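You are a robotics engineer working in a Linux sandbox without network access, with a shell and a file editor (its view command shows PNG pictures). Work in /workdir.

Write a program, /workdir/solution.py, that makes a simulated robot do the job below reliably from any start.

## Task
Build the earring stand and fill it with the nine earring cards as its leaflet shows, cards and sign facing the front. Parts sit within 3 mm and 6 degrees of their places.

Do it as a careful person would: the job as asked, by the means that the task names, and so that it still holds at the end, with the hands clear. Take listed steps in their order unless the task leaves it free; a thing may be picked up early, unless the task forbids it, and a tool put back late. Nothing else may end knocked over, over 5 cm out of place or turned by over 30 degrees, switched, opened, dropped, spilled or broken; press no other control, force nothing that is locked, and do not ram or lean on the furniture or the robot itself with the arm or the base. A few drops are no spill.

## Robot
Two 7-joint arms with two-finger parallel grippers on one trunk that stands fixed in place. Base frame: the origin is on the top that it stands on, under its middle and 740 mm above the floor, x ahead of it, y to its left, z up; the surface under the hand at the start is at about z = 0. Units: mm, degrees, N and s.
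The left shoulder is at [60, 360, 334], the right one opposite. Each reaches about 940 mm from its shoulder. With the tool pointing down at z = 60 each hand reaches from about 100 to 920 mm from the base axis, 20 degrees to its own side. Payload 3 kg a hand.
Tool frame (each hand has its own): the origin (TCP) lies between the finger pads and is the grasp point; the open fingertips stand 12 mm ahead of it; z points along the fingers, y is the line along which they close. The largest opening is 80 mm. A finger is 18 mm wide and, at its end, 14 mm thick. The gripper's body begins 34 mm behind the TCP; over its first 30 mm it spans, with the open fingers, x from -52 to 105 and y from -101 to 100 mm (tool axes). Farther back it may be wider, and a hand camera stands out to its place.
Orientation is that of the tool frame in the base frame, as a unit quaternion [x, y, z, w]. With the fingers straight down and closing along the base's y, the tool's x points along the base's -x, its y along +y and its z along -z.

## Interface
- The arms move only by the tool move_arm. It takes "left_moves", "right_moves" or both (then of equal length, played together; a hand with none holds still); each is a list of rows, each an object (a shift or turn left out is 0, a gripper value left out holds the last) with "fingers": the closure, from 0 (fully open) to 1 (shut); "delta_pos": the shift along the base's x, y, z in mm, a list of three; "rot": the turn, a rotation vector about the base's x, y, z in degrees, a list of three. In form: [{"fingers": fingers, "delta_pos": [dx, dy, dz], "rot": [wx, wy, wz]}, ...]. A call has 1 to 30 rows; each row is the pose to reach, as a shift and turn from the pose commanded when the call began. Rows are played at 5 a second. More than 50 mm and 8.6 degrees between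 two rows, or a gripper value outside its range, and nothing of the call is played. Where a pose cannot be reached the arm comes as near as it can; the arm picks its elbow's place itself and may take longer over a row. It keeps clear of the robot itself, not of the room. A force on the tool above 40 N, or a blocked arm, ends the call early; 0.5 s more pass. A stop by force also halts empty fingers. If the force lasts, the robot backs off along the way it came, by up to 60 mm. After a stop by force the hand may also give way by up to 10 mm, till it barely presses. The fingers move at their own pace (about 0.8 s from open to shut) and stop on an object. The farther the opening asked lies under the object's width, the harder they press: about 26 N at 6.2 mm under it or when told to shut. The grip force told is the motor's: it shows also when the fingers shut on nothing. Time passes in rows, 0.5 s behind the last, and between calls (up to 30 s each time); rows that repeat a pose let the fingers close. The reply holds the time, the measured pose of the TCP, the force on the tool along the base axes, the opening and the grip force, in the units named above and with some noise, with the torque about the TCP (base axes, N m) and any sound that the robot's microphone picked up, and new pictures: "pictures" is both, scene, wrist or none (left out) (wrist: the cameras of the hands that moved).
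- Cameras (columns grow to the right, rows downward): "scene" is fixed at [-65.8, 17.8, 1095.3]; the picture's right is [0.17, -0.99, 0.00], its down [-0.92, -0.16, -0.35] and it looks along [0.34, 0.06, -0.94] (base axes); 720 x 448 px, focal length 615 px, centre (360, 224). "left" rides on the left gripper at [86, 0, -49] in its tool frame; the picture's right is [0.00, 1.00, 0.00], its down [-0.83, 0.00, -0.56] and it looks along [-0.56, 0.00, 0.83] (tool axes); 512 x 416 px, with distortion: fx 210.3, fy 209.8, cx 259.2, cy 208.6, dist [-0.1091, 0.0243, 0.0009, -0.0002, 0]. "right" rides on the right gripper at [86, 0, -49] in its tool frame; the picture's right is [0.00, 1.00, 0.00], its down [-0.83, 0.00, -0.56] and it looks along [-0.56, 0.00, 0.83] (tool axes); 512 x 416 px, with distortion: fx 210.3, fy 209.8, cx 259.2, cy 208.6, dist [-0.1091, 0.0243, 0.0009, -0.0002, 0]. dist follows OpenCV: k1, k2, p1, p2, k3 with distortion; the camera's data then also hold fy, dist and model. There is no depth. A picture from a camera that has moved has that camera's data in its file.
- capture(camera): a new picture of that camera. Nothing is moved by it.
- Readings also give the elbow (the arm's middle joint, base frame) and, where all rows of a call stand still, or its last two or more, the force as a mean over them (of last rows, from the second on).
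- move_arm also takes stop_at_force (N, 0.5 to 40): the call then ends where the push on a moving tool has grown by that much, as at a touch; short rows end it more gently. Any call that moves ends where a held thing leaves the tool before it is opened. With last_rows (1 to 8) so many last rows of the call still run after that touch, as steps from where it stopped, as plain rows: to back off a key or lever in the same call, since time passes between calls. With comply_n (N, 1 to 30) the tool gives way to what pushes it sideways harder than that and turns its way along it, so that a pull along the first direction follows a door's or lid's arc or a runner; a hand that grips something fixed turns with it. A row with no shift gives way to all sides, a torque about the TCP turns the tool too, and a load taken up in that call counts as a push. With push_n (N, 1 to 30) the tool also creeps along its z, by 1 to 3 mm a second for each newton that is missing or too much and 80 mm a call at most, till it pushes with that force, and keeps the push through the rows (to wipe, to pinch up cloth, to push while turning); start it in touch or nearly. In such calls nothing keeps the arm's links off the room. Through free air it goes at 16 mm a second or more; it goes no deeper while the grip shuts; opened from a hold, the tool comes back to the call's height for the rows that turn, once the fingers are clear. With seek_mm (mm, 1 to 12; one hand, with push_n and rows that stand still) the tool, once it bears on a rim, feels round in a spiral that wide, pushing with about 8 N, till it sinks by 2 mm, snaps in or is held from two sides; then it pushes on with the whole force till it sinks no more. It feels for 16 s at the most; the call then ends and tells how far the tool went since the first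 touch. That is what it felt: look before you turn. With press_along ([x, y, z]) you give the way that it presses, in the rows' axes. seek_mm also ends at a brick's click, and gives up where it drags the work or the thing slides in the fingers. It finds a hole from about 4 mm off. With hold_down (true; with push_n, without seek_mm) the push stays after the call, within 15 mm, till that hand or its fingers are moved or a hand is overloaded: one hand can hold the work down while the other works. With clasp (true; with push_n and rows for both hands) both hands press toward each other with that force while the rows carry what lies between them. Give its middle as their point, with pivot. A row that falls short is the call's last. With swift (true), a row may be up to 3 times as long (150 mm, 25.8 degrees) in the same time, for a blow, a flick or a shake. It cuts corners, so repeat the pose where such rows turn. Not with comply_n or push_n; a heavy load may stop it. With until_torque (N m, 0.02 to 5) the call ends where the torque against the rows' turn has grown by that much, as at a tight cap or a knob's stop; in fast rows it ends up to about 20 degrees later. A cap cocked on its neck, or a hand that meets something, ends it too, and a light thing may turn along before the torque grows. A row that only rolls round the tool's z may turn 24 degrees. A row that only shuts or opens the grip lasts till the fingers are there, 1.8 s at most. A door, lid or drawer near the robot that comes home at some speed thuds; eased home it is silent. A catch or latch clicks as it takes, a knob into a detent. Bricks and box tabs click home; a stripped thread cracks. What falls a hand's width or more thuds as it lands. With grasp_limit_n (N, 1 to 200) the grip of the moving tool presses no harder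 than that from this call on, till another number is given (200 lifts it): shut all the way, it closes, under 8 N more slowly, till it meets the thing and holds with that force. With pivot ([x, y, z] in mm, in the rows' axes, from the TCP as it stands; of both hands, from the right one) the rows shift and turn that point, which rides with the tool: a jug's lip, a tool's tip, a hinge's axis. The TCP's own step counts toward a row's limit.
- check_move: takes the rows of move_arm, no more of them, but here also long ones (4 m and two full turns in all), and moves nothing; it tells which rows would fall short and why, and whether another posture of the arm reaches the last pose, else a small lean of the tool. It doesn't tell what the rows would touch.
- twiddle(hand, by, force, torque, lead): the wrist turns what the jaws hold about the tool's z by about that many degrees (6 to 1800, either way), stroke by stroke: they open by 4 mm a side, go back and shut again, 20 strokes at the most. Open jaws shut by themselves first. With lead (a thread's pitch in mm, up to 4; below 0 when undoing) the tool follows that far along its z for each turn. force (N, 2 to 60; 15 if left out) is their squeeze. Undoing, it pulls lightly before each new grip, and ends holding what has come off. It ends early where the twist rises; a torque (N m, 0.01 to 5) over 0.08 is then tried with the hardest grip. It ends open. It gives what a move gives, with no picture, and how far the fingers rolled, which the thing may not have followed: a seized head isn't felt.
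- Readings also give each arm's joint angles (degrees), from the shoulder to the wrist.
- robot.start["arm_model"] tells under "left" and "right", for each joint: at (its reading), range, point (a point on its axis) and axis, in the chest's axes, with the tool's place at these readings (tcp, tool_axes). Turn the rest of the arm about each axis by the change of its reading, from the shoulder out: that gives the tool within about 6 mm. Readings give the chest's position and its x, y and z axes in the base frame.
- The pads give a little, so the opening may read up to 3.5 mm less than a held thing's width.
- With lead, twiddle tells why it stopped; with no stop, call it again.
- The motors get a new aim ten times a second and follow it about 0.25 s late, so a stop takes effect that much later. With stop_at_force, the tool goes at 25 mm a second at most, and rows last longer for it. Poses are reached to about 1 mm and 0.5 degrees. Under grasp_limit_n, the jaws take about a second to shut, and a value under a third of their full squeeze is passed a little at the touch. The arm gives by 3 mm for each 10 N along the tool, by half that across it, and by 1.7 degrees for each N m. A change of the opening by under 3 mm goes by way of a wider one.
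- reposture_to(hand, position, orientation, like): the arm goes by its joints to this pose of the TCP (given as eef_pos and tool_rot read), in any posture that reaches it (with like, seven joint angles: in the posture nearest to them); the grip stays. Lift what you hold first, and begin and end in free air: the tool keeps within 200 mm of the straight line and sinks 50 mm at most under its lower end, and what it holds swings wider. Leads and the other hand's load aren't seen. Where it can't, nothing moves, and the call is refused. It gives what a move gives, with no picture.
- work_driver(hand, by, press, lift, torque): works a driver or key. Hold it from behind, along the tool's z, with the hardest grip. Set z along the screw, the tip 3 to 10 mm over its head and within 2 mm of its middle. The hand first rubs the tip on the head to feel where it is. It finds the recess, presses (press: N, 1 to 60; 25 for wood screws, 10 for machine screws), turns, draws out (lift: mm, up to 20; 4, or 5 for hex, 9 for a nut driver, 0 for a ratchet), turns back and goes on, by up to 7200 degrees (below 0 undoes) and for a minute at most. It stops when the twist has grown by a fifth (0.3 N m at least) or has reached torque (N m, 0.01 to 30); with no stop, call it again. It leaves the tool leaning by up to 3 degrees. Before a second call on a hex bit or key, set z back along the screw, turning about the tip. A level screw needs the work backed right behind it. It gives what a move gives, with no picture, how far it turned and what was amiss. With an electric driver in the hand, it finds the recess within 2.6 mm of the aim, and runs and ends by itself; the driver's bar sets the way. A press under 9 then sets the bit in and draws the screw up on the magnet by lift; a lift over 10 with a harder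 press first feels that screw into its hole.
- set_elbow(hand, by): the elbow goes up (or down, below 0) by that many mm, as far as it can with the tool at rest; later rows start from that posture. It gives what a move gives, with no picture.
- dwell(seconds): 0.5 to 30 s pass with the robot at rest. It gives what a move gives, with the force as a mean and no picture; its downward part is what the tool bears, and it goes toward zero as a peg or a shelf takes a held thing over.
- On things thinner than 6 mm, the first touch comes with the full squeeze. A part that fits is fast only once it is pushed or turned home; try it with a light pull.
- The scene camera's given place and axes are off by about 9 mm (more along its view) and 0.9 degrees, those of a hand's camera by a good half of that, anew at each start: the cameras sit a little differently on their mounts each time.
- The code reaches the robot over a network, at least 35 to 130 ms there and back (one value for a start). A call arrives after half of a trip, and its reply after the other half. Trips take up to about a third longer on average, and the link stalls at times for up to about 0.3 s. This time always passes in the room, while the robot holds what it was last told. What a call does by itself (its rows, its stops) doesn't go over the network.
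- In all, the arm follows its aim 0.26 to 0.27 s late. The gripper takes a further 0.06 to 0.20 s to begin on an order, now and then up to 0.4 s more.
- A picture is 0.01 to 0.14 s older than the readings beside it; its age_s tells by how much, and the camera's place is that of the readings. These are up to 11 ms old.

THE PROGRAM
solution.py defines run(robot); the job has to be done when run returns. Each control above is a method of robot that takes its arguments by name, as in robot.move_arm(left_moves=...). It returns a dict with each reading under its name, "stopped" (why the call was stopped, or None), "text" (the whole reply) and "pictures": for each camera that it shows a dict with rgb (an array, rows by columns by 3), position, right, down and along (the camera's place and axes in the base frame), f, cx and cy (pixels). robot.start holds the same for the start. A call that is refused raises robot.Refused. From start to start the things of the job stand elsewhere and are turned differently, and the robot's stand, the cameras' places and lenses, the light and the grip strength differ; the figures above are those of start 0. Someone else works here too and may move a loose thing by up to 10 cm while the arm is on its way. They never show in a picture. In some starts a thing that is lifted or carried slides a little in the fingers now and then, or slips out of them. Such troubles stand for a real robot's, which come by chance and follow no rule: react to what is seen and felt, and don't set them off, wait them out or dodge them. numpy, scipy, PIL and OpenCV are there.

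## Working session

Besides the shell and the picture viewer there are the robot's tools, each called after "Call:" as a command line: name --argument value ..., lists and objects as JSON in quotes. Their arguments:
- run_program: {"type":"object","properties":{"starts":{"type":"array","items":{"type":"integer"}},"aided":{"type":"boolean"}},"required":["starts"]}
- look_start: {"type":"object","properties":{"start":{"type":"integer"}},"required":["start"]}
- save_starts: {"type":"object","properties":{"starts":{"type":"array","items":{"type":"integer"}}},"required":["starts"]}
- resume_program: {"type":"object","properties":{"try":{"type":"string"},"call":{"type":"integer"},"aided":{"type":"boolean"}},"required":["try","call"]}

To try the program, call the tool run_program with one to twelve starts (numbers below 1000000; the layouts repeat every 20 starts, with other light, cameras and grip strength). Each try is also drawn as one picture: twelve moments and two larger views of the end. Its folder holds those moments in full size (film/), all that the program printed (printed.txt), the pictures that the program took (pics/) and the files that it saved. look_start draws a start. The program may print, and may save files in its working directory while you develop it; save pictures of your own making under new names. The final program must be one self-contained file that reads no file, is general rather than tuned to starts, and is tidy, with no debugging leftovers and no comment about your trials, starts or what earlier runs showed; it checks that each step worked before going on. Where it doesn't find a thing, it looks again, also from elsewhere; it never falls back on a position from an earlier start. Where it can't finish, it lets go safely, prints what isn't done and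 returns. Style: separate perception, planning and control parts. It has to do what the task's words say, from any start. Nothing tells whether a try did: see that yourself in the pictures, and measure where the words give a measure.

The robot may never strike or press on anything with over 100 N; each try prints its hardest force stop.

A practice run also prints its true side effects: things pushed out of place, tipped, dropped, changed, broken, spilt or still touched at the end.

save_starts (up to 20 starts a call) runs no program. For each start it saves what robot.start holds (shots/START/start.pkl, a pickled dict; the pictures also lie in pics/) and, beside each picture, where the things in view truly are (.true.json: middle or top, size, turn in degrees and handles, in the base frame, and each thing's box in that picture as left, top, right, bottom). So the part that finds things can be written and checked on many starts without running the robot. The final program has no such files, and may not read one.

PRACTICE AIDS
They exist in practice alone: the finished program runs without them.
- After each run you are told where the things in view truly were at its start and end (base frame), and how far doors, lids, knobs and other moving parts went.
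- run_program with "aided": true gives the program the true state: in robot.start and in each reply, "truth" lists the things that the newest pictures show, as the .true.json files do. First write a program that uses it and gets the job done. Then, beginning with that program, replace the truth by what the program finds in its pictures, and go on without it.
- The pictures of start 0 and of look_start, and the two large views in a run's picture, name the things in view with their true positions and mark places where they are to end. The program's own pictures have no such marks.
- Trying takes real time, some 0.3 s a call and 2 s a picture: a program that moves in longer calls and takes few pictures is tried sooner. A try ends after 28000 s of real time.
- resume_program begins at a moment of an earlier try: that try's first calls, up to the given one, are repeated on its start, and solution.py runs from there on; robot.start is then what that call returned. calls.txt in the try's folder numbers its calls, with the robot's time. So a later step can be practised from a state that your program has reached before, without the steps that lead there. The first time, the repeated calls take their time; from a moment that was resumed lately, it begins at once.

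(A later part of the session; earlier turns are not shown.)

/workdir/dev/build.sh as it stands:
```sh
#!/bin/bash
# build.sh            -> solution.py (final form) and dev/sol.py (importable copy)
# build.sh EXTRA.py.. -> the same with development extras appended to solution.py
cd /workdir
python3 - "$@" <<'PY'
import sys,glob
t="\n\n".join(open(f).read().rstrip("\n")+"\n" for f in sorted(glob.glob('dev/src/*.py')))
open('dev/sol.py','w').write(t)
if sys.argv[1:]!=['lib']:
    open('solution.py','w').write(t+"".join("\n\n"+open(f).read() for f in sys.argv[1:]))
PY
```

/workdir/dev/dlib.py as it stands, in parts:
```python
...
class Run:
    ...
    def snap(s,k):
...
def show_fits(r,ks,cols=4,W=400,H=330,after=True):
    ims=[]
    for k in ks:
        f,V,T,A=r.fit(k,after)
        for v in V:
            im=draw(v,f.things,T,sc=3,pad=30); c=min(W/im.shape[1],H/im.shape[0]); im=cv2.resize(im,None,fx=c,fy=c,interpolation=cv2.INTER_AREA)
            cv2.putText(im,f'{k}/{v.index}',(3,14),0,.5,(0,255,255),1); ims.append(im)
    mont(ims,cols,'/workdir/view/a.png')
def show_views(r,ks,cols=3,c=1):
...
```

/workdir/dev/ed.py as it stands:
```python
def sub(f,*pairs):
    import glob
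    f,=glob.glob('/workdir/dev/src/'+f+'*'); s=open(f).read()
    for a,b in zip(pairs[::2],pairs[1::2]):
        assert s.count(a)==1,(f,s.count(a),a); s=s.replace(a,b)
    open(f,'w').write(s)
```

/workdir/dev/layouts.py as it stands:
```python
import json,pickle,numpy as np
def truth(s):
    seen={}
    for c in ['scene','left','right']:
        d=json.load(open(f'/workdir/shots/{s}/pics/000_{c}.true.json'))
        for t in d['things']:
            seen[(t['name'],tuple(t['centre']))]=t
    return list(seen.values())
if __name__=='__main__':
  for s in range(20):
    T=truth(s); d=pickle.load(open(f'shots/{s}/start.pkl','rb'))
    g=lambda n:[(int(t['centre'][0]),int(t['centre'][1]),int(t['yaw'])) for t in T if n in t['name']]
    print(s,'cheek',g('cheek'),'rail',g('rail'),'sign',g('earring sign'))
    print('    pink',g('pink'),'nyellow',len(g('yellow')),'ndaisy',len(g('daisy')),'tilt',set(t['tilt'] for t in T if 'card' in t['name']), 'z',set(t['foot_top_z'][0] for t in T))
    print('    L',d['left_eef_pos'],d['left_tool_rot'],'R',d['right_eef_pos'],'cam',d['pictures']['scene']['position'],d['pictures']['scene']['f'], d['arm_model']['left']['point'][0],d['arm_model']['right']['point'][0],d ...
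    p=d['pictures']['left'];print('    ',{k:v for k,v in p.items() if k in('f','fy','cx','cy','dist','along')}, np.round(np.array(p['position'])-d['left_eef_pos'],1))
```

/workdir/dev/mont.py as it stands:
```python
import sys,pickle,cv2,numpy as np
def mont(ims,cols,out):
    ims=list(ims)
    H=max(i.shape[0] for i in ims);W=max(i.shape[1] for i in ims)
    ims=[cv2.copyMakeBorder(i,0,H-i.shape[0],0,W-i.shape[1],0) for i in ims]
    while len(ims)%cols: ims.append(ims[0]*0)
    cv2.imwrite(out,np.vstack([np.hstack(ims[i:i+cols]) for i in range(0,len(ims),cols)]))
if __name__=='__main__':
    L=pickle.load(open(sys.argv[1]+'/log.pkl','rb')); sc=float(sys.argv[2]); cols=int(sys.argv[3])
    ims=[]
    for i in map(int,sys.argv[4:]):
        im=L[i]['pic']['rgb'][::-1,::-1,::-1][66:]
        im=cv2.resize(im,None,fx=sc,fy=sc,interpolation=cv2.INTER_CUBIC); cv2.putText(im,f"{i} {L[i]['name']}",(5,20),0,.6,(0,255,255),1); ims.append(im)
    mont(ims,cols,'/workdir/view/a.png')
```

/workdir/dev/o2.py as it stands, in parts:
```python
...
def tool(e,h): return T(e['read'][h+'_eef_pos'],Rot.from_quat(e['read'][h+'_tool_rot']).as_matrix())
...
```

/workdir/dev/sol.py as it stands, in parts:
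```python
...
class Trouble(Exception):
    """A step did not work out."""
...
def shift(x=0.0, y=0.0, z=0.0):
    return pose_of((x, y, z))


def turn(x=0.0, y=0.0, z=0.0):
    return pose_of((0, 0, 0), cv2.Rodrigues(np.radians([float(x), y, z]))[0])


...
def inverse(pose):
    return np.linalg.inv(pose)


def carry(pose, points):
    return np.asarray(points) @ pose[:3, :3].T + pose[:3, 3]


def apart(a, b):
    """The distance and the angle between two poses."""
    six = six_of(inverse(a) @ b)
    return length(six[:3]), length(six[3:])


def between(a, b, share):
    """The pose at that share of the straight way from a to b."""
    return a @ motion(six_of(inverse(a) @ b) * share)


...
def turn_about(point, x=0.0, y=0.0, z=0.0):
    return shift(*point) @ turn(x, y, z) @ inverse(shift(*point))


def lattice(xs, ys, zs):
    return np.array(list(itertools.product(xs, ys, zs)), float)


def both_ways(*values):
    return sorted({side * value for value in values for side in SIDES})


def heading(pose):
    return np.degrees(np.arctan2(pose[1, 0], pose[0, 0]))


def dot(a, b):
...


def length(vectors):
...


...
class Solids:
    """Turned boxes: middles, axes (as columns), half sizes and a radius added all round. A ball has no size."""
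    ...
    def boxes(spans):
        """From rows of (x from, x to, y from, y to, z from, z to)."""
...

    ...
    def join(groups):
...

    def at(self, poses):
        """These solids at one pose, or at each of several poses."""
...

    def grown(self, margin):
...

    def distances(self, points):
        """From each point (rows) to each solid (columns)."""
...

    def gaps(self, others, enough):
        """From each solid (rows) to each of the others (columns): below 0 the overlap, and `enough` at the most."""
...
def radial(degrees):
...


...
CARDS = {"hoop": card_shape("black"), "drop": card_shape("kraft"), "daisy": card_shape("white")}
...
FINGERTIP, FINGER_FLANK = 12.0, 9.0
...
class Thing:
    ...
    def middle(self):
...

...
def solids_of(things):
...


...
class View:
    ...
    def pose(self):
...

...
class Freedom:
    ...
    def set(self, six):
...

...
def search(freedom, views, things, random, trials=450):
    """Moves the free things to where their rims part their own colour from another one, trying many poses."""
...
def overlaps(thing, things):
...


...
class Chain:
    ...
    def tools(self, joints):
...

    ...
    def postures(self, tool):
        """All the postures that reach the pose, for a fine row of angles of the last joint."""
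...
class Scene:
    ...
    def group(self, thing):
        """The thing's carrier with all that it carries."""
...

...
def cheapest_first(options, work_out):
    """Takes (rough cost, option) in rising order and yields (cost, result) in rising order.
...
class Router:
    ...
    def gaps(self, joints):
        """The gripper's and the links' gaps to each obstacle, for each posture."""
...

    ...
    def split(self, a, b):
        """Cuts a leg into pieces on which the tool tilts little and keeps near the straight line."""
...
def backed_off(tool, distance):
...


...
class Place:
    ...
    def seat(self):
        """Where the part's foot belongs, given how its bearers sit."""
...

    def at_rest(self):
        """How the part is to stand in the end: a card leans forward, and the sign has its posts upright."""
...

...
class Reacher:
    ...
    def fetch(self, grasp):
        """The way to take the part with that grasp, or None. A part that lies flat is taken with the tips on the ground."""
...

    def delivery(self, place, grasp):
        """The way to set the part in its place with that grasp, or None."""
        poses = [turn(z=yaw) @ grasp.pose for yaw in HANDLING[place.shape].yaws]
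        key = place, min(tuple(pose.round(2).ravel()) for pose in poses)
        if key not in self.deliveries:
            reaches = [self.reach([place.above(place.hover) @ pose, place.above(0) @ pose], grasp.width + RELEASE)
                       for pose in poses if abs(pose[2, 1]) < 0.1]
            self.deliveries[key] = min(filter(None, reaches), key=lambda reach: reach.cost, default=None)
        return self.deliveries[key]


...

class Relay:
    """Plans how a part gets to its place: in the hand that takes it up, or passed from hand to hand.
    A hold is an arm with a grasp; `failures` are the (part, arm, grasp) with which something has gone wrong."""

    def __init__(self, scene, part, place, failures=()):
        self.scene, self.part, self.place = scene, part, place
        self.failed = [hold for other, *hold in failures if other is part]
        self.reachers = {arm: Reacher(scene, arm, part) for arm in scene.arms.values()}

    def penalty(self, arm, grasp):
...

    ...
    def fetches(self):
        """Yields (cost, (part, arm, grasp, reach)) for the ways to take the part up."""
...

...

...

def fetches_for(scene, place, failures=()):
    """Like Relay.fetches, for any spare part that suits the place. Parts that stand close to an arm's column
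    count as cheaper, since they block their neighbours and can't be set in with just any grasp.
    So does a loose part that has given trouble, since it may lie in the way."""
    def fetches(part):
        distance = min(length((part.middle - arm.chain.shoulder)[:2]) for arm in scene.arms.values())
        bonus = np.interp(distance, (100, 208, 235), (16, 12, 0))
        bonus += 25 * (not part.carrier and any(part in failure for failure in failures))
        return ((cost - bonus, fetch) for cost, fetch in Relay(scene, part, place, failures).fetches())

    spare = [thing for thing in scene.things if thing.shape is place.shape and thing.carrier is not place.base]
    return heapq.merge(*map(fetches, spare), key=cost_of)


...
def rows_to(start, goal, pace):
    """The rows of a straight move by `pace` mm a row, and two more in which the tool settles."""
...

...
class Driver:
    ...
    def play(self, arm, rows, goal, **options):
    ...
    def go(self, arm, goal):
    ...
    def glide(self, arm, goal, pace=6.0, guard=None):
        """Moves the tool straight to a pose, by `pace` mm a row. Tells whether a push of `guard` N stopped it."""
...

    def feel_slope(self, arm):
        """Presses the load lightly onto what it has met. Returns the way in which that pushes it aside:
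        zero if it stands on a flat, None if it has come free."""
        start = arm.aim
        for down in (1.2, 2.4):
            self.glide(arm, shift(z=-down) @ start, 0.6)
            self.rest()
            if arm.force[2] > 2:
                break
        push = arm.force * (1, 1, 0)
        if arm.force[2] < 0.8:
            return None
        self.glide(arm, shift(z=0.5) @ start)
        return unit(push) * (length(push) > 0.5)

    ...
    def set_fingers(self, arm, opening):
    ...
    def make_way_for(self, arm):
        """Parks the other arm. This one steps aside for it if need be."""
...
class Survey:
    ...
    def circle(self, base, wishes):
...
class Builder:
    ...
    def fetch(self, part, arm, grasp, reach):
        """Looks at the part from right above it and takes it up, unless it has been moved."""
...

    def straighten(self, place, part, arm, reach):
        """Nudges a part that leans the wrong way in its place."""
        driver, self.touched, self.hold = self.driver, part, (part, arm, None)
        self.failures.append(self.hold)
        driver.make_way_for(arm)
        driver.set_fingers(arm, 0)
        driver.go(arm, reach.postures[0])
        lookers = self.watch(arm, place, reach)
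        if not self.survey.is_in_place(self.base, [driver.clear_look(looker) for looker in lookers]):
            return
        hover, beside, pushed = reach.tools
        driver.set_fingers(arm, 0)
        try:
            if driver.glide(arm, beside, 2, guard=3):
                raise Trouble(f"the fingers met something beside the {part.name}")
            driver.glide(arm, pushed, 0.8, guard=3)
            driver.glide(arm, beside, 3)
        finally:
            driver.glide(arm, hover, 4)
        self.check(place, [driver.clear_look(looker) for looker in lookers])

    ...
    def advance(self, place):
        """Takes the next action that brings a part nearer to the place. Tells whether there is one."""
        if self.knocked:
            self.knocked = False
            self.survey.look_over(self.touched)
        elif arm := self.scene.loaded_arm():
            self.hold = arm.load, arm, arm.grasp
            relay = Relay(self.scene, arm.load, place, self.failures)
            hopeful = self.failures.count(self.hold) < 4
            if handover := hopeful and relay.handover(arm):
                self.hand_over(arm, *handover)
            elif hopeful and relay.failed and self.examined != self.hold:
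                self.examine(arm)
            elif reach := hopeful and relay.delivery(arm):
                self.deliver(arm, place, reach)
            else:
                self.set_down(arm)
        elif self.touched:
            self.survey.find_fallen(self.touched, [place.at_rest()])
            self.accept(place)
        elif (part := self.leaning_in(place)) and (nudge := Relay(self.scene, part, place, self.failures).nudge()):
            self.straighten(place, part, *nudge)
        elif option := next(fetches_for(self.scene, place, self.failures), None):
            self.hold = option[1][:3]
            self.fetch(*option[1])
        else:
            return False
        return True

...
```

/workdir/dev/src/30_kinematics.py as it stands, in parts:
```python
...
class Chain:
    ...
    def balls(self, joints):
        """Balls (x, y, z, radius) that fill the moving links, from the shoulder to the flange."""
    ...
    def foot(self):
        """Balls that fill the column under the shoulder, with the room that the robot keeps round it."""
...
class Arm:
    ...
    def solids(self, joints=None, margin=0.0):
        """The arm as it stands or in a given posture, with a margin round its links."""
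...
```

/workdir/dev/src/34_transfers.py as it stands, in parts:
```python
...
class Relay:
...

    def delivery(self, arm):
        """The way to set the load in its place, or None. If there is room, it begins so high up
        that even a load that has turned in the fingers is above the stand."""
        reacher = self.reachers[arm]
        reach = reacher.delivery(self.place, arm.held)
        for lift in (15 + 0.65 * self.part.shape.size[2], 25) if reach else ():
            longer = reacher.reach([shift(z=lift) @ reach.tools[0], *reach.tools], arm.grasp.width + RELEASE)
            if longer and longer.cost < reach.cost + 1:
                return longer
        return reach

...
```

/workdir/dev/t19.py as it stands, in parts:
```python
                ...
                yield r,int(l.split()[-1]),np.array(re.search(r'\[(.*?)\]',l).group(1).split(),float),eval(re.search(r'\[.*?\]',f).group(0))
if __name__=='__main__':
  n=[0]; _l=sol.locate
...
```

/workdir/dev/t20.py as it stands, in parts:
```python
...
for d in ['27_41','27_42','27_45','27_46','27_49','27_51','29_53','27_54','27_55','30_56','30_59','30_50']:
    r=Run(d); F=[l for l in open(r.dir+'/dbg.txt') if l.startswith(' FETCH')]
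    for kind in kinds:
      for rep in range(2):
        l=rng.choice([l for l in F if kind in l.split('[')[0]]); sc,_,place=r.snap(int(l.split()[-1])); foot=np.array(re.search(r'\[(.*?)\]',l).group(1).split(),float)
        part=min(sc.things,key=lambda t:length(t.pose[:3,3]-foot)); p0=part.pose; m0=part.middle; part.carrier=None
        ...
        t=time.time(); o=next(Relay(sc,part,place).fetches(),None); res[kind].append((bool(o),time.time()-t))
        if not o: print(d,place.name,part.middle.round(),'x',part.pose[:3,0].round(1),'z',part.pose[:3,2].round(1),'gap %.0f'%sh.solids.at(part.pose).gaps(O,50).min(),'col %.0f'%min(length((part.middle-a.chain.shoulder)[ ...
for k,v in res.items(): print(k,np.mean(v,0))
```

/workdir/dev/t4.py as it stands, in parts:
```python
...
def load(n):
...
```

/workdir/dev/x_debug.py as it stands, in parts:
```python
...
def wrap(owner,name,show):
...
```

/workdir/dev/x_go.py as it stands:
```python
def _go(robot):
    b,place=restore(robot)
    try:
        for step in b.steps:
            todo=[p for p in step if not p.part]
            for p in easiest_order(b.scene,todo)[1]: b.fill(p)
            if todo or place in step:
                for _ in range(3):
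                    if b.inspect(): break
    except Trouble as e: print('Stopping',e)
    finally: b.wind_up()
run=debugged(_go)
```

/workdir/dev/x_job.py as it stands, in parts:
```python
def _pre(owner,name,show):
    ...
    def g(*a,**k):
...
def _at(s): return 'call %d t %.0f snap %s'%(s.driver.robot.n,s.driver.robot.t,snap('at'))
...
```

```bash
cd /workdir; cp -r dev/src dev/src_037; cat dev/ed.py; dev/py - <<'E'
from ed import sub
sub('34','''    def delivery(self, arm):
        """The way to set the load in its place, or None. If there is room''','''    def slides(self):
        """(Cost, shift) for the straight slides on which the part meets nothing, those that end in the open first."""
        part, columns = self.part, [Solids.balls(arm.chain.foot()) for arm in self.reachers]
        others = Solids.join([self.scene.fixtures, solids_of(set(self.scene.things) - {part})])
        body = part.shape.solids.at(shift(z=4) @ part.pose).grown(-2)
        near = np.minimum(body.gaps(others, 3).min(0) - 1, 0)
        slides = []
        for azimuth in range(0, 360, 15):
            for distance in range(10, 170, 10):
                slide = shift(*distance * radial(azimuth))
                if np.any(body.at(slide).gaps(others, 3) < near):
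                    break
                slides.append((distance / 60 + crowding(slide @ part.pose), slide))
        return sorted(slides, key=cost_of)

    def delivery(self, arm):
        """The way to set the load in its place, or None. If there is room''')
E
cp dev/src_037/34_transfers.py dev/src/; sed -n '/^def overlaps/,/^def find(/p' dev/src/22_find.py | head -120; sed -n '1,60p' dev/src/30_kinematics.py | grep -n "PARKED\|SHOWING\|def foot" -A3 | head -30
```

```text
def sub(f,*pairs):
    import glob
    f,=glob.glob('/workdir/dev/src/'+f+'*'); s=open(f).read()
    for a,b in zip(pairs[::2],pairs[1::2]):
        assert s.count(a)==1,(f,s.count(a),a); s=s.replace(a,b)
    open(f,'w').write(s)
def overlaps(thing, things):
    others = solids_of(other for other in things if other is not thing)
    return thing.shape.solids.at(thing.pose).gaps(others, 1).min(initial=0) < -4


def find(build, spots, views, things, yaws=(0,), most=6):
11:PARKED = np.array([0.0, -45, 0, 95, 0, 110, -30])
12:SHOWING = np.array([42.0, -15, 0, 105, 0, 90, 42])
13-
14-
15-def spin(axis, degrees):
```

```bash
cd /workdir; dev/build.sh lib; timeout 550 dev/py dev/t20.py card 1 | cut -c1-150
```

```text
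27_42 left card on the middle rail [ 98. 727.   1.] x [-0. -0.  1.] z [1. 0. 0.] gap 19 col 369 1s
27_45 left card on the top rail [272. 127.  18.] x [-0. -0. -1.] z [-0.2 -1.   0. ] gap -0 col 315 4s
27_45 middle card on the top rail [121. 140.   1.] x [ 0. -0. -1.] z [ 1.  -0.3  0. ] gap 22 col 228 1s
27_46 right card on the top rail [395. 231.  18.] x [ 0. -0.  1.] z [-0.8  0.6  0. ] gap -4 col 359 1s
27_46 left card on the top rail [241. 289.   1.] x [-0.  0.  1.] z [ 0.2 -1.   0. ] gap 14 col 195 1s
27_49 middle card on the top rail [59. 77.  1.] x [0. 0. 1.] z [-0.3 -1.   0. ] gap 50 col 283 1s
27_49 middle card on the middle rail [78. 86.  1.] x [ 0.  0. -1.] z [0.9 0.5 0. ] gap 50 col 275 1s
29_53 left card on the middle rail [100. 227.   1.] x [-0. -0.  1.] z [0.3 1.  0. ] gap 13 col 139 1s
29_53 left card on the top rail [139. -16.   1.] x [ 0. -0. -1.] z [ 0.7 -0.7  0. ] gap 50 col 353 2s
27_54 middle card on the top rail [157. 527.   1.] x [-0. -0. -1.] z [-0.4 -0.9  0. ] gap 25 col 194 1s
27_55 right card on the bottom rail [132. 569.   1.] x [ 0. -0.  1.] z [-0.7  0.7  0. ] gap 46 col 221 1s
30_56 right card on the middle rail [370. 441.   1.] x [-0. -0.  1.] z [0.2 1.  0. ] gap 6 col 321 1s
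30_59 left card on the bottom rail [233. 427.   1.] x [-0.  0.  1.] z [ 0.3 -0.9  0. ] gap 50 col 185 1s
30_50 right card on the top rail [467.  81.   1.] x [0. 0. 1.] z [-0. -1.  0.] gap 2 col 493 1s
card [0.42 1.31]
```

```bash
cd /workdir; dev/py - <<'E'
from ed import sub
sub('34','''    def delivery(self, arm):
        """The way to set the load in its place, or None. If there is room''','''    def would_be_in_reach(self, pose):
        """Whether the part could be taken up if it lay there."""
        moved = replace(self.part, pose=pose)
        things = [moved if thing is self.part else thing for thing in self.scene.things]
        return not overlaps(moved, things) and any(Relay(replace(self.scene, things=things), moved, self.place).fetches())

    def drag(self):
        """(Arm, reach) for dragging the part, which lies where it can't be gripped, to where it can; or None.
        The shut fingers press on it with their tips."""
        def way(arm, tool, *slides):
            return self.reachers[arm].reach([backed_off(tool, 50), tool, *(slide @ tool for slide in slides)], 0, 6)

        def work_out(option):
            reach = way(*option)
            return reach and (reach.cost, option)

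        options = [(cost + self.penalty(arm, None), (arm, tool)) for cost, tool in presses_on(self.part) for arm in self.reachers]
        presses = list(itertools.islice(cheapest_first(sorted(options, key=cost_of), work_out), 25))
        flat = laid_flat(self.part)
        for slide in slides_of(self.scene, self.part) if presses else ():
            reaches = ((arm, way(arm, tool, between(shift(), slide, 0.5), slide)) for _, (arm, tool) in presses)
            ends = (between(shift(), slide, share) @ turn_about(self.part.middle, z=yaw) @ flat for share, yaw in ((0.8, -10), (1, 10)))
            if (found := next((option for option in reaches if option[1]), None)) and all(map(self.would_be_in_reach, ends)):
                return found
        return None

    def delivery(self, arm):
        """The way to set the load in its place, or None. If there is room''',
'''class Relay:
''','''def upper_face(part):
    """The normal, in the part's frame, of the face that looks most nearly upward."""
    return max(np.r_[np.eye(3), -np.eye(3)], key=lambda normal: dot(part.pose[2, :3], normal))


def laid_flat(part):
    """The pose of the part once it has sunk flat onto the table."""
    levelling = Rotation.align_vectors([Z], [part.pose[:3, :3] @ upper_face(part)])[0].as_rotvec(degrees=True)
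    level = turn_about(part.middle, *levelling) @ part.pose
    return shift(z=-carry(level, part.shape.corners)[:, 2].min()) @ level


def presses_on(part):
    """Yields (cost, tool pose) for the ways to set the shut fingers' tips on the part's upper face."""
    shape, normal = part.shape, upper_face(part)
    for shares in lattice(*([0.5 * side] if side else both_ways(0, 0.35 * (size > 40)) for side, size in zip(normal, shape.size))):
        point = shape.middle + shares * shape.size
        if shape.solids.distances([point]).min() < 0.1:
            for yaw, lean, tilt in itertools.product(range(0, 360, 30), both_ways(0, 15, 30, 45), both_ways(0, 15, 30)):
                attitude = turn(z=yaw) @ turn(y=180 + lean) @ turn(x=tilt)
                tip = -np.sign(attitude[2, :3].round(3)) * (FINGER_FLANK, FINGER_FLANK, FINGERTIP)
                yield (6 * length(shares - normal / 2) + abs(lean) / 20 + abs(tilt) / 10,
                       shift(*carry(part.pose, point)) @ attitude @ shift(*-tip))


def slides_of(scene, part):
    """Yields the straight slides on which a lying part runs into nothing, the shortest first."""
    others = Solids.join([scene.fixtures, solids_of(thing for thing in scene.things if thing is not part)])
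    body = part.shape.solids.at(shift(z=3) @ part.pose)
    least = np.minimum(body.gaps(others, 1).min(0), 0) - 3
    for distance, azimuth in itertools.product((40, 70, 110, 160), range(0, 360, 15)):
        way = [shift(*gone * radial(azimuth)) for gone in range(10, distance + 1, 10)]
        if np.all(body.at(way).gaps(others, 1) > least):
            yield way[-1]


class Relay:
''')
E
cat > dev/t26.py <<'E'
# fallen parts: fetchable directly / after a drag?
from dlib import *
import re,collections
rng=np.random.default_rng(int(sys.argv[2]) if len(sys.argv)>2 else 0); res=collections.defaultdict(list); kinds=sys.argv[1].split(','); keep=[]
for d in ['27_41','27_42','27_45','27_46','27_49','27_51','29_53','27_54','27_55','37_76','37_79','37_70','37_72','37_77','32_63','32_64','32_67','32_68','32_60']:
    r=Run(d); F=[l for l in open(r.dir+'/dbg.txt') if l.startswith(' FETCH')]
    for kind in kinds:
      for rep in range(2):
        l=rng.choice([l for l in F if kind in l.split('[')[0]]); sc,_,place=r.snap(int(l.split()[-1])); foot=np.array(re.search(r'\[(.*?)\]',l).group(1).split(),float)
        part=min(sc.things,key=lambda t:length(t.pose[:3,3]-foot)); p0=part.pose; m0=part.middle; part.carrier=None
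        if rep: m0=m0+(place.seat()[:3,3]-m0)*rng.random()
        O=Solids.join([solids_of(t for t in sc.things if t is not part),Solids.boxes([(-80,55,-55,55,0,1200)])]+[Solids.balls(a.chain.foot()).grown(-20) for a in sc.arms.values()]); sh=part.shape
        for k in range(3000):
            att=turn(x=rng.choice([90,-90])) if kind=='cheek' else turn(y=rng.choice([90,-90]+[0,180]*(kind=='rail')))
            R=turn(z=heading(p0)+rng.normal(0,20 if kind in('rail','sign') else 90))@att@shift(*-sh.middle); h=-carry(R,sh.corners)[:,2].min(); floor=rng.choice([0,17,26])
            if kind=='card' and R[2,0]>0: h+=2
            xy=m0[:2]+rng.normal(0,25 if kind in('rail','sign') else 50,2); part.pose=shift(*xy,floor+h)@R
            if sh.core.at(part.pose).gaps(O,5).min(initial=5)>-.1 and not overlaps(part,sc.things) and (floor==0 or O.distances([[*xy,floor-1]]).min()<=0): break
        t=time.time(); o=next(Relay(sc,part,place).fetches(),None); g=None if o else Relay(sc,part,place).drag(); res[kind].append((bool(o),bool(o or g),time.time()-t))
        if not o: print(d,part.middle.round(),'gap %.0f'%sh.solids.at(part.pose).gaps(O,50).min(),'col %.0f'%min(length((part.middle-a.chain.shoulder)[:2]) for a in sc.arms.values()),'%.0fs'%(time.time()-t),g and (g[0].hand,round(g[1].cost,1),str(g[1].tools[1][:3,2].round(1)),str((g[1].tools[-1]-g[1].tools[1])[:2,3].round())),flush=True); keep.append((d,int(l.split()[-1]),sc.things.index(part),part.pose,bool(g)))
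for k,v in res.items(): print(k,np.mean(v,0))
pickle.dump(keep,open('/tmp/keep_%s.pkl'%sys.argv[1],'wb'))
E
dev/build.sh lib; (timeout 570 dev/py dev/t26.py sign,cheek,post 1 > /tmp/o2.txt 2>&1 &) ; timeout 570 dev/py dev/t26.py card 1 | sed "s/np.float64//;s/'//g" | cut -c1-150; cat /tmp/o2.txt | sed "s/np.float64//;s/'//g"
```

```text
27_41 [158. 284.   3.] gap 8 col 124 7s None
27_41 [254.  86.  20.] gap -2 col 336 6s None
27_45 [182. 205.  18.] gap -0 col 197 16s None
27_45 [341.  91.   3.] gap 7 col 389 6s None
27_46 [393. 297.  20.] gap -2 col 339 11s None
27_46 [299.  45.  29.] gap -2 col 395 5s None
27_49 [134. 261.   1.] gap 3 col 123 6s None
27_51 [234. 107.  29.] gap -2 col 307 5s None
27_54 [171. 527.   3.] gap 20 col 200 25s (left, (2.7), [ 0.6 -0.4 -0.7], [-18.  68.])
27_54 [379. 349.  27.] gap -0 col 319 5s None
37_76 [169. 428.   1.] gap 10 col 129 42s (left, (3.0), [-0.6 -0.4 -0.7], [139.  80.])
37_79 [298. -34.  27.] gap -0 col 403 5s None
37_70 [315. -20.  27.] gap -0 col 425 5s None
37_72 [263. 438.  29.] gap -2 col 218 5s None
37_77 [196. 257.  18.] gap -0 col 171 46s (right, (1.7), [ 0.1  0.2 -1. ], [-55. -95.])
37_77 [249. 262.  20.] gap -2 col 213 27s (right, (1.2), [ 0.1  0.2 -1. ], [-78. -78.])
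32_63 [290. 107.  29.] gap -2 col 343 5s None
32_64 [277. -70.  29.] gap -2 col 363 4s None
32_67 [338.  52.  29.] gap -2 col 415 5s None
32_60 [229. 273.  18.] gap -0 col 190 23s (right, (2.4), [ 0.1  0.2 -1. ], [-55. -95.])
32_60 [273. 129.  29.] gap -2 col 314 25s None
card [0.45 0.58 7.86]
27_41 [ 444. -147.    6.] gap -0 col 439 34s (right, (1.3), [-0.3  0.  -1. ], [70.  0.])
27_42 [347. 440.  37.] gap -0 col 298 4s None
27_45 [365. -67.  37.] gap -0 col 423 3s None
27_46 [449. 247.  11.] gap 16 col 405 14s None
27_46 [451.  89.  11.] gap 10 col 476 23s (left, (4.5), [-0.3  0.3 -0.9], [  41. -155.])
27_46 [ 241. -154.    3.] gap 5 col 274 3s (left, (0.8), [ 0. -0. -1.], [-39.  10.])
27_51 [403. 315.  11.] gap 11 col 347 11s (left, (1.6), [ 0.  0. -1.], [-35. -20.])
27_51 [345.  76.  37.] gap -0 col 403 3s None
29_53 [ 403. -305.    6.] gap 42 col 347 6s (right, (0.3), [-0.4 -0.2 -0.9], [40.  0.])
29_53 [388. 121.   6.] gap -1 col 406 18s (left, (0.3), [-0. -0. -1.], [20. 35.])
27_54 [246. 229.  29.] gap -0 col 227 3s None
27_55 [464. 411.  11.] gap 15 col 407 19s (left, (0.6), [-0.3 -0.3 -0.9], [-35.  61.])
27_55 [195.  99.  29.] gap -0 col 294 4s (right, (2.3), [ 0.  0. -1.], [-55. -95.])
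37_79 [ 386. -103.   32.] gap -0 col 415 9s (right, (0.9), [-0.2  0.1 -1. ], [ 113. -113.])
37_70 [473. 195.  11.] gap 28 col 444 11s (left, (0.3), [ 0.  0. -1.], [-20.  35.])
37_70 [471. 122.  11.] gap 31 col 475 12s (left, (1.1), [ 0.  0. -1.], [-10.  39.])
37_70 [293. -31.  32.] gap -0 col 403 4s None
37_72 [284. 316.  29.] gap -0 col 228 4s None
37_77 [469. 198.  11.] gap 16 col 440 10s (left, (0.6), [ 0.  0. -1.], [-28.  28.])
32_63 [ 348. -131.   29.] gap -0 col 368 2s None
32_63 [364.   8.  32.] gap -0 col 466 4s None
```

```bash
cd /workdir; cat > dev/t27.py <<'E'
# top views of kept fallen cases
from dlib import *
def topview(sc,part,R=220,c=0.75,label=''):
    im=np.full((int(2*R*c),int(2*R*c),3),235,'u1'); o=part.middle[:2]
    px=lambda P:np.round(np.c_[R-(P[:,1]-o[1]),R-(P[:,0]-o[0])]*c).astype('i4')
    L=[]
    for t in sc.things+[None]:
        S=t.shape.solids.at(t.pose) if t else sc.fixtures
        for m,a,h,rad in zip(S.middle,S.axes,S.half,S.radius):
            P=m+(lattice(*[(-1,1)]*3)*(h+rad))@a.T
            if P[:,2].max()>0.1: L.append((P[:,2].max()+1000*(t is part),P,t))
    for z,P,t in sorted(L,key=lambda x:x[0]):
        H=cv2.convexHull(px(P)); g=int(max(200-z,30)); cv2.fillConvexPoly(im,H,(0,0,255) if t is part else (g,g,g) if t else (200,150,100)); cv2.polylines(im,[H],True,(0,0,0))
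    for a in sc.arms.values(): cv2.circle(im,tuple(px(a.chain.shoulder[None])[0].tolist()),int(70*c),(0,150,0),2)
    cv2.putText(im,label,(3,14),0,.5,(255,0,0),1); return im
if __name__=='__main__':
    K=pickle.load(open('/tmp/keep_%s.pkl'%sys.argv[1],'rb')); ims=[]
    for n,(d,k,i,p,ok) in enumerate(K):
        if ok: continue
        sc,_,place=Run(d).snap(k); part=sc.things[i]; part.pose=p; ims.append(topview(sc,part,label=f'{n} {d} z{part.middle[2]:.0f}'))
    mont(ims,4,'/workdir/view/a.png')
E
dev/py dev/t27.py card
```

```text
(no output)
```

View /workdir/view/a.png

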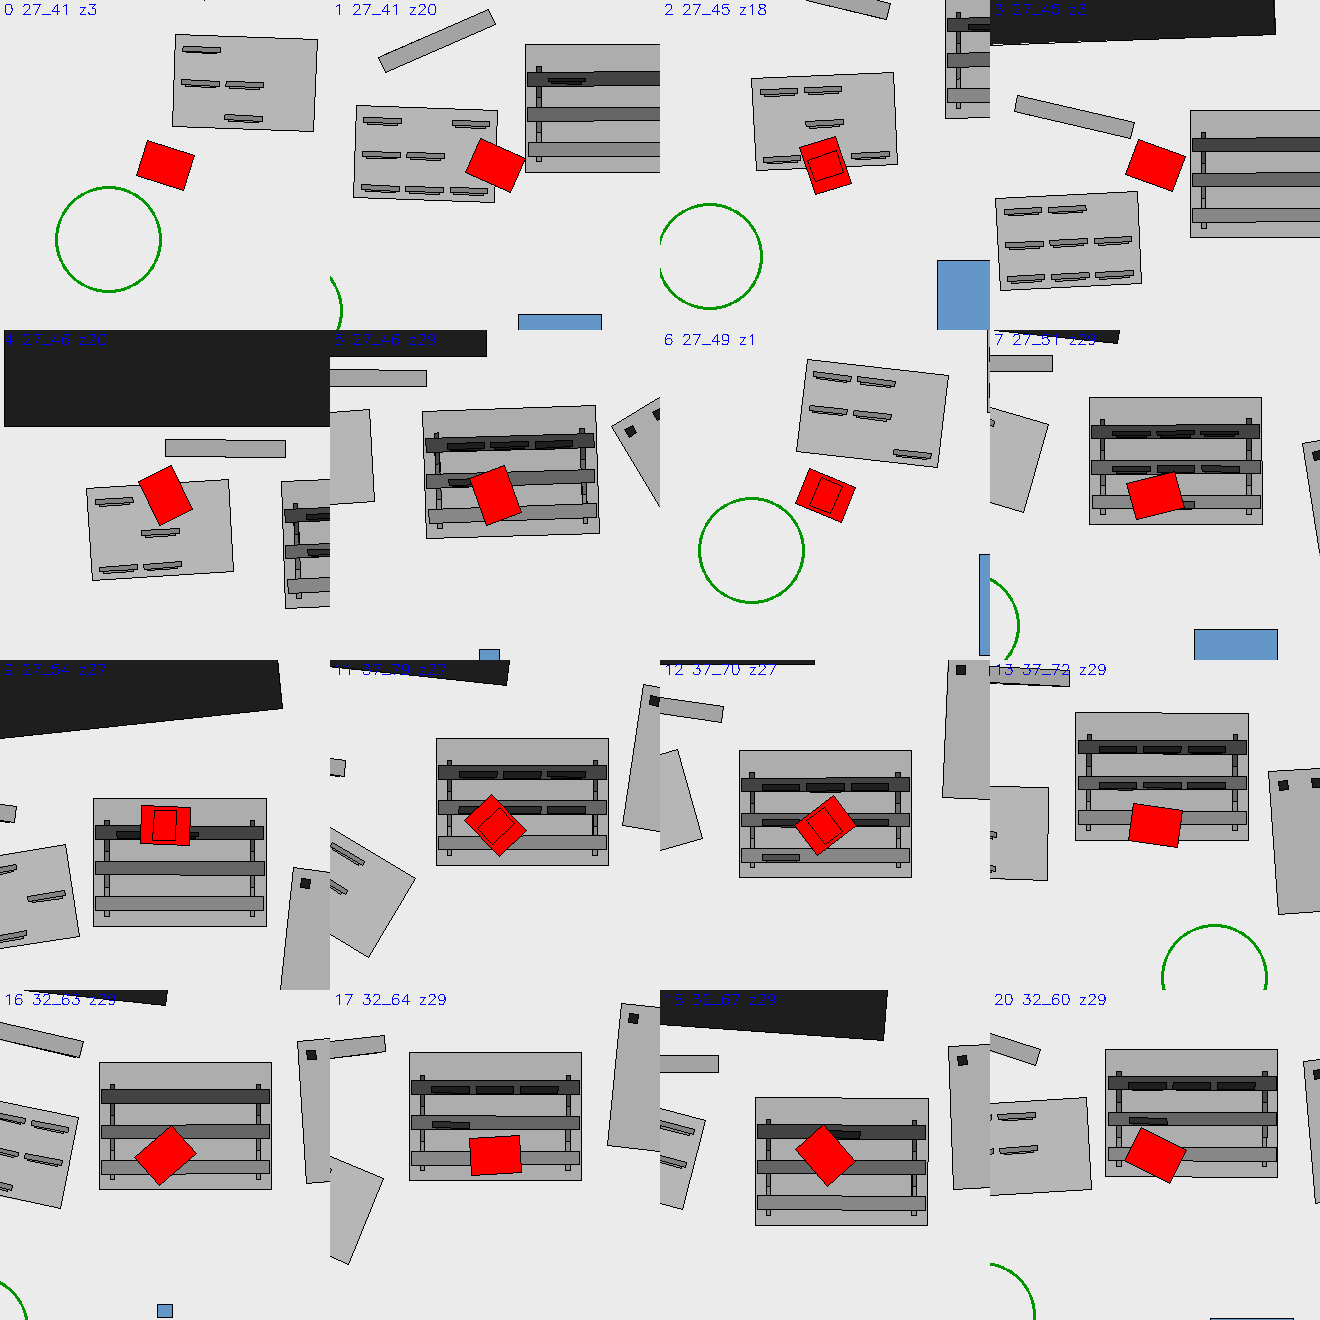

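```bash
cd /workdir; cat > dev/t28.py <<'E'
from dlib import *
def tell(sc,part,place):
    t=time.time(); o=next(Relay(sc,part,place).fetches(),None); g=None if o else Relay(sc,part,place).drag()
    return 'fetch' if o else (g and (g[0].hand,float(round(g[1].cost,1)),str(carry(inverse(part.pose),g[1].tools[1][:3,3]).round()),str(g[1].tools[1][:3,2].round(1)),str((g[1].tools[-1]-g[1].tools[1])[:2,3].round()))),'%.0fs'%(time.time()-t)
if __name__=='__main__':
  r=Run('37_78')
  for k in (32,40,51):
    sc,_,place=r.snap(k); part=sc.things[17]
    for a in sc.arms.values(): a.load=None
    print(k,place.name,part.middle,tell(sc,part,place))
  K=pickle.load(open('/tmp/keep_card.pkl','rb'))
  for n in (0,1,2,3,4,6,13,20):
    d,k,i,p,ok=K[n]; sc,places,place=Run(d).snap(k); part=sc.things[i]; part.pose=p; part.carrier=None
    for q in places:
        if q.shape in CARDS.values() and not q.part and q is not place:
            c=next(t for t in sc.things if t.shape is q.shape and t is not part and t.carrier is not q.base); c.pose=q.at_rest(); c.carrier=q.base; q.part=c
    print(n,place.name,tell(sc,part,place),flush=True)
E
dev/py dev/t28.py
```

```text
32 left card on the middle rail [306.48 120.46   5.34] (('right', 4.2, '[16.  2. 10.]', '[-0.  -0.5 -0.9]', '[-160.    0.]'), '11s')
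40 right card on the middle rail [306.48 120.46   5.34] (('right', 3.5, '[16.  2. 10.]', '[-0.  -0.5 -0.9]', '[-160.    0.]'), '13s')
51 middle card on the bottom rail [306.48 120.46   5.34] (('right', 4.9, '[ 15. -12.  33.]', '[-0.  -0.3 -1. ]', '[-160.    0.]'), '16s')
0 right card on the middle rail (None, '6s')
1 middle card on the top rail ('fetch', '2s')
2 left card on the middle rail ('fetch', '1s')
3 left card on the top rail (None, '12s')
4 middle card on the middle rail ('fetch', '1s')
6 right card on the middle rail (('right', 2.7, '[-17.  10.  54.]', '[-0.3  0.3 -0.9]', '[  -0. -110.]'), '22s')
13 middle card on the bottom rail (None, '5s')
20 middle card on the middle rail (None, '12s')
```

```bash
cd /workdir; dev/py - <<'E'
from ed import sub
sub('34','''        def way(arm, tool, *slides):
            return self.reachers[arm].reach([backed_off(tool, 50), tool, *(slide @ tool for slide in slides)], 0, 6)

        def work_out(option):
            reach = way(*option)
            return reach and (reach.cost, option)
''','''        def work_out(option):
            reach = self.reachers[option[0]].stroke(option[1])
            return reach and (reach.cost, option)
''','''            reaches = ((arm, way(arm, tool, between(shift(), slide, 0.5), slide)) for _, (arm, tool) in presses)
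            ends = (between(shift(), slide, share) @ turn_about(self.part.middle, z=yaw) @ flat for share, yaw in ((0.8, -10), (1, 10)))
            if (found := next((option for option in reaches if option[1]), None)) and all(map(self.would_be_in_reach, ends)):
''','''            strokes = ((arm, self.reachers[arm].stroke(tool, slide)) for _, (arm, tool) in presses)
            ends = (shift(*share * slide) @ turn_about(self.part.middle, z=yaw) @ flat for share, yaw in ((0.9, -10), (1, 10)))
            if (found := next(filter(all, strokes), None)) and all(map(self.would_be_in_reach, ends)):
''','''    def delivery(self, place, grasp):
''','''    def stroke(self, tool, slide=None):
        """The way to set the tips of the shut fingers down at that pose, slide them along and lift them; or None."""
        way = [tool] if slide is None else [shift(*share * slide) @ tool for share in np.linspace(0, 1, 7)]
        return self.reach([backed_off(way[0], 40), *way, backed_off(way[-1], 40)], 0, tips=6)

    def delivery(self, place, grasp):
''','.min(0), 0) - 3\n','.min(0), 0) - 6\n')
sub('40','''    def feel_slope(self, arm):
''','''    def wipe(self, arm, slide, force):
        """Moves the tool along while it keeps pressing down."""
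        goal = shift(*slide) @ arm.aim
        self.play(arm, rows_to(arm.aim, goal, 4), goal, push_n=force, press_along=[0, 0, -1])
        arm.aim = arm.tool

    def feel_slope(self, arm):
''')
sub('51','''    def straighten(self, place, part, arm, reach):
        """Nudges a part that leans the wrong way in its place."""
        driver, self.touched, self.hold = self.driver, part, (part, arm, None)
        self.failures.append(self.hold)
        driver.make_way_for(arm)
        driver.set_fingers(arm, 0)
        driver.go(arm, reach.postures[0])
        lookers''','''    def come_with_shut_fingers(self, part, arm, reach):
        self.touched, self.hold = part, (part, arm, None)
        self.failures.append(self.hold)
        self.driver.make_way_for(arm)
        self.driver.set_fingers(arm, 0)
        self.driver.go(arm, reach.postures[0])

    def drag(self, part, arm, reach):
        """Sets the fingertips on a lying part and slides it along."""
        driver, (_, start, *_, end, _) = self.driver, reach.tools
        self.come_with_shut_fingers(part, arm, reach)
        try:
            if not driver.glide(arm, backed_off(start, -10), 2, guard=2) or apart(arm.tool, start)[0] > 10:
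                raise Trouble(f"the fingers did not come down on the {part.name}")
            driver.wipe(arm, (end - start)[:3, 3], 3)
            part.pose = end @ inverse(start) @ laid_flat(part)
        finally:
            driver.glide(arm, backed_off(arm.aim, 40), 4)

    def straighten(self, place, part, arm, reach):
        """Nudges a part that leans the wrong way in its place."""
        driver = self.driver
        self.come_with_shut_fingers(part, arm, reach)
        lookers''','''            self.fetch(*option[1])
''','''            self.fetch(*option[1])
        elif drag := next(drags_for(self.scene, place, self.failures), None):
            self.drag(*drag)
''')
sub('34','''    spare = [thing for thing in scene.things if thing.shape is place.shape and thing.carrier is not place.base]
    return heapq.merge(*map(fetches, spare), key=cost_of)
''','''    return heapq.merge(*map(fetches, spares_for(scene, place)), key=cost_of)


def drags_for(scene, place, failures):
    """Yields (part, arm, reach) for the loose parts that suit the place and can be dragged into reach."""
    for part in spares_for(scene, place):
        if drag := not part.carrier and Relay(scene, part, place, failures).drag():
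            yield part, *drag
''','''def fetches_for(scene''','''def spares_for(scene, place):
    return [thing for thing in scene.things if thing.shape is place.shape and thing.carrier is not place.base]


def fetches_for(scene''')
E
cat >> dev/x_job.py <<'E'
_pre(Builder,'drag',lambda s,t,a,r:P('NOTE drag',t.name,t.middle.round(),a.hand,r.tools[1][:3,2],'by',(r.tools[-2]-r.tools[1])[:2,3].round(),'cost %.1f'%r.cost,_at(s)))
wrap(Driver,'wipe',lambda r,s,arm,*a:P('  wiped to',arm.tool[:3,3],'F',arm.force))
E
dev/build.sh lib; dev/py dev/mkres.py 37_78:51; grep -n "snap 5[01]$" runs/037_start78/dbg.txt; tail -3 runs/037_start78/calls.txt | cut -c1-200;  dev/build.sh dev/x_debug.py dev/x_job.py dev/x_res.py dev/x_go.py
```

```text
370:== middle card on the bottom rail call 828 t 1288 snap 50
371:TROUBLE in fill the middle card on the bottom rail could not be set in snap 51
836 1301.5 s reposture_to
837 1302.8 s reposture_to
838 1303.8 s reposture_to
```

```bash
cd /workdir; dev/py dev/mkres.py 37_78:50;  dev/build.sh dev/x_debug.py dev/x_job.py dev/x_res.py dev/x_go.py; cd dev; ./py - <<'E'
from t28 import *
sc,_,place=Run('37_78').snap(50); print(tell(sc,sc.things[17],place))
E
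```

```text
Traceback (most recent call last):
  File "<stdin>", line 2, in <module>
  File "/workdir/dev/t28.py", line 3, in tell
    t=time.time(); o=next(Relay(sc,part,place).fetches(),None); g=None if o else Relay(sc,part,place).drag()
                                                                                 ~~~~~~~~~~~~~~~~~~~~~~~~~^^
  File "/workdir/dev/sol.py", line 1729, in drag
    if (found := next(filter(all, strokes), None)) and all(map(self.would_be_in_reach, ends)):
                 ~~~~^^^^^^^^^^^^^^^^^^^^^^^^^^^^
  File "/workdir/dev/sol.py", line 1727, in <genexpr>
    strokes = ((arm, self.reachers[arm].stroke(tool, slide)) for _, (arm, tool) in presses)
                     ~~~~~~~~~~~~~~~~~~~~~~~~~^^^^^^^^^^^^^
  File "/workdir/dev/sol.py", line 1581, in stroke
    way = [tool] if slide is None else [shift(*share * slide) @ tool for share in np.linspace(0, 1, 7)]
                                        ~~~~~^^^^^^^^^^^^^^^^
TypeError: shift() takes from 0 to 3 positional arguments but 4 were given
```

```bash
cd /workdir; dev/py - <<'E'
from ed import sub
sub('34',"            yield way[-1]\n","            yield distance * radial(azimuth)\n")
E
dev/build.sh dev/x_debug.py dev/x_job.py dev/x_res.py dev/x_go.py; cd dev; ./py - <<'E'
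from t28 import *
sc,_,place=Run('37_78').snap(50); print(tell(sc,sc.things[17],place))
E
```

```text
(('right', 6.0, '[ 15. -12.  33.]', '[-0.  -0.3 -1. ]', '[-160.   10.]'), '20s')
```

Call:
resume_program --try "037_start78" --call 828 --aided true

```text
start 78: the program ran to its end; ended at 1894 s after 365 calls; force stops 0; side effects: none; picture: runs/038_start78/film.png
truly, at the start (base frame, mm): stepped cheek middle [234.0, -182.0, 66.0], turned -87.0 degrees; sign post middle [334.0, -177.0, 112.0], turned -87.0 degrees; stepped cheek middle [236.0, -226.0, 66.0], turned -87.0 degrees; sign post middle [336.0, -221.0, 112.0], turned -87.0 degrees; slotted rail middle [394.0, -286.0, 10.0], turned -6.0 degrees; slotted rail middle [364.0, -344.0, 10.0], turned 4.0 degrees; slotted rail middle [348.0, -434.0, 10.0], turned -6.0 degrees; earring sign middle [445.0, 191.0, 18.0], turned -95.0 degrees; pink drop earring card middle [197.0, 245.0, 38.0], turned -75.0 degrees; daisy earring card middle [182.0, 302.0, 38.0], turned -75.0 degrees; pink drop earring card middle [240.0, 257.0, 38.0], turned -75.0 degrees; daisy earring card middle [225.0, 314.0, 38.0], turned -75.0 degrees; yellow hoop earring card middle [212.0, 188.0, 38.0], turned -75.0 degrees; daisy earring card middle [268.0, 325.0, 38.0], turned -75.0 degrees; yellow hoop earring card middle [256.0, 200.0, 38.0], turned -75.0 degrees; pink drop earring card middle [284.0, 268.0, 38.0], turned -75.0 degrees
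truly, at the end (base frame, mm): stepped cheek middle [322.0, -117.0, 66.0], turned -90.0 degrees; sign post middle [400.0, 40.0, 112.0], turned -60.0 degrees; stepped cheek middle [322.0, 77.0, 66.0], turned -90.0 degrees; sign post middle [400.0, -80.0, 112.0], turned -90.0 degrees; slotted rail middle [368.0, -20.0, 123.0], turned 90.0 degrees; slotted rail middle [274.0, -20.0, 55.0], turned 90.0 degrees; slotted rail middle [321.0, -20.0, 89.0], turned 90.0 degrees; earring sign middle [400.0, -20.0, 216.0], turned -90.0 degrees; pink drop earring card middle [364.0, -20.0, 155.0], turned -90.0 degrees; daisy earring card middle [317.0, -79.0, 121.0], turned -90.0 degrees; pink drop earring card middle [270.0, 38.0, 87.0], turned -90.0 degrees; daisy earring card middle [317.0, 38.0, 121.0], turned -90.0 degrees; yellow hoop earring card middle [364.0, 39.0, 155.0], turned -90.0 degrees; daisy earring card middle [270.0, -21.0, 87.0], turned 90.0 degrees; yellow hoop earring card middle [317.0, -20.0, 121.0], turned -90.0 degrees; pink drop earring card middle [270.0, -80.0, 87.0], turned -90.0 degrees
The stand is built and filled.
```

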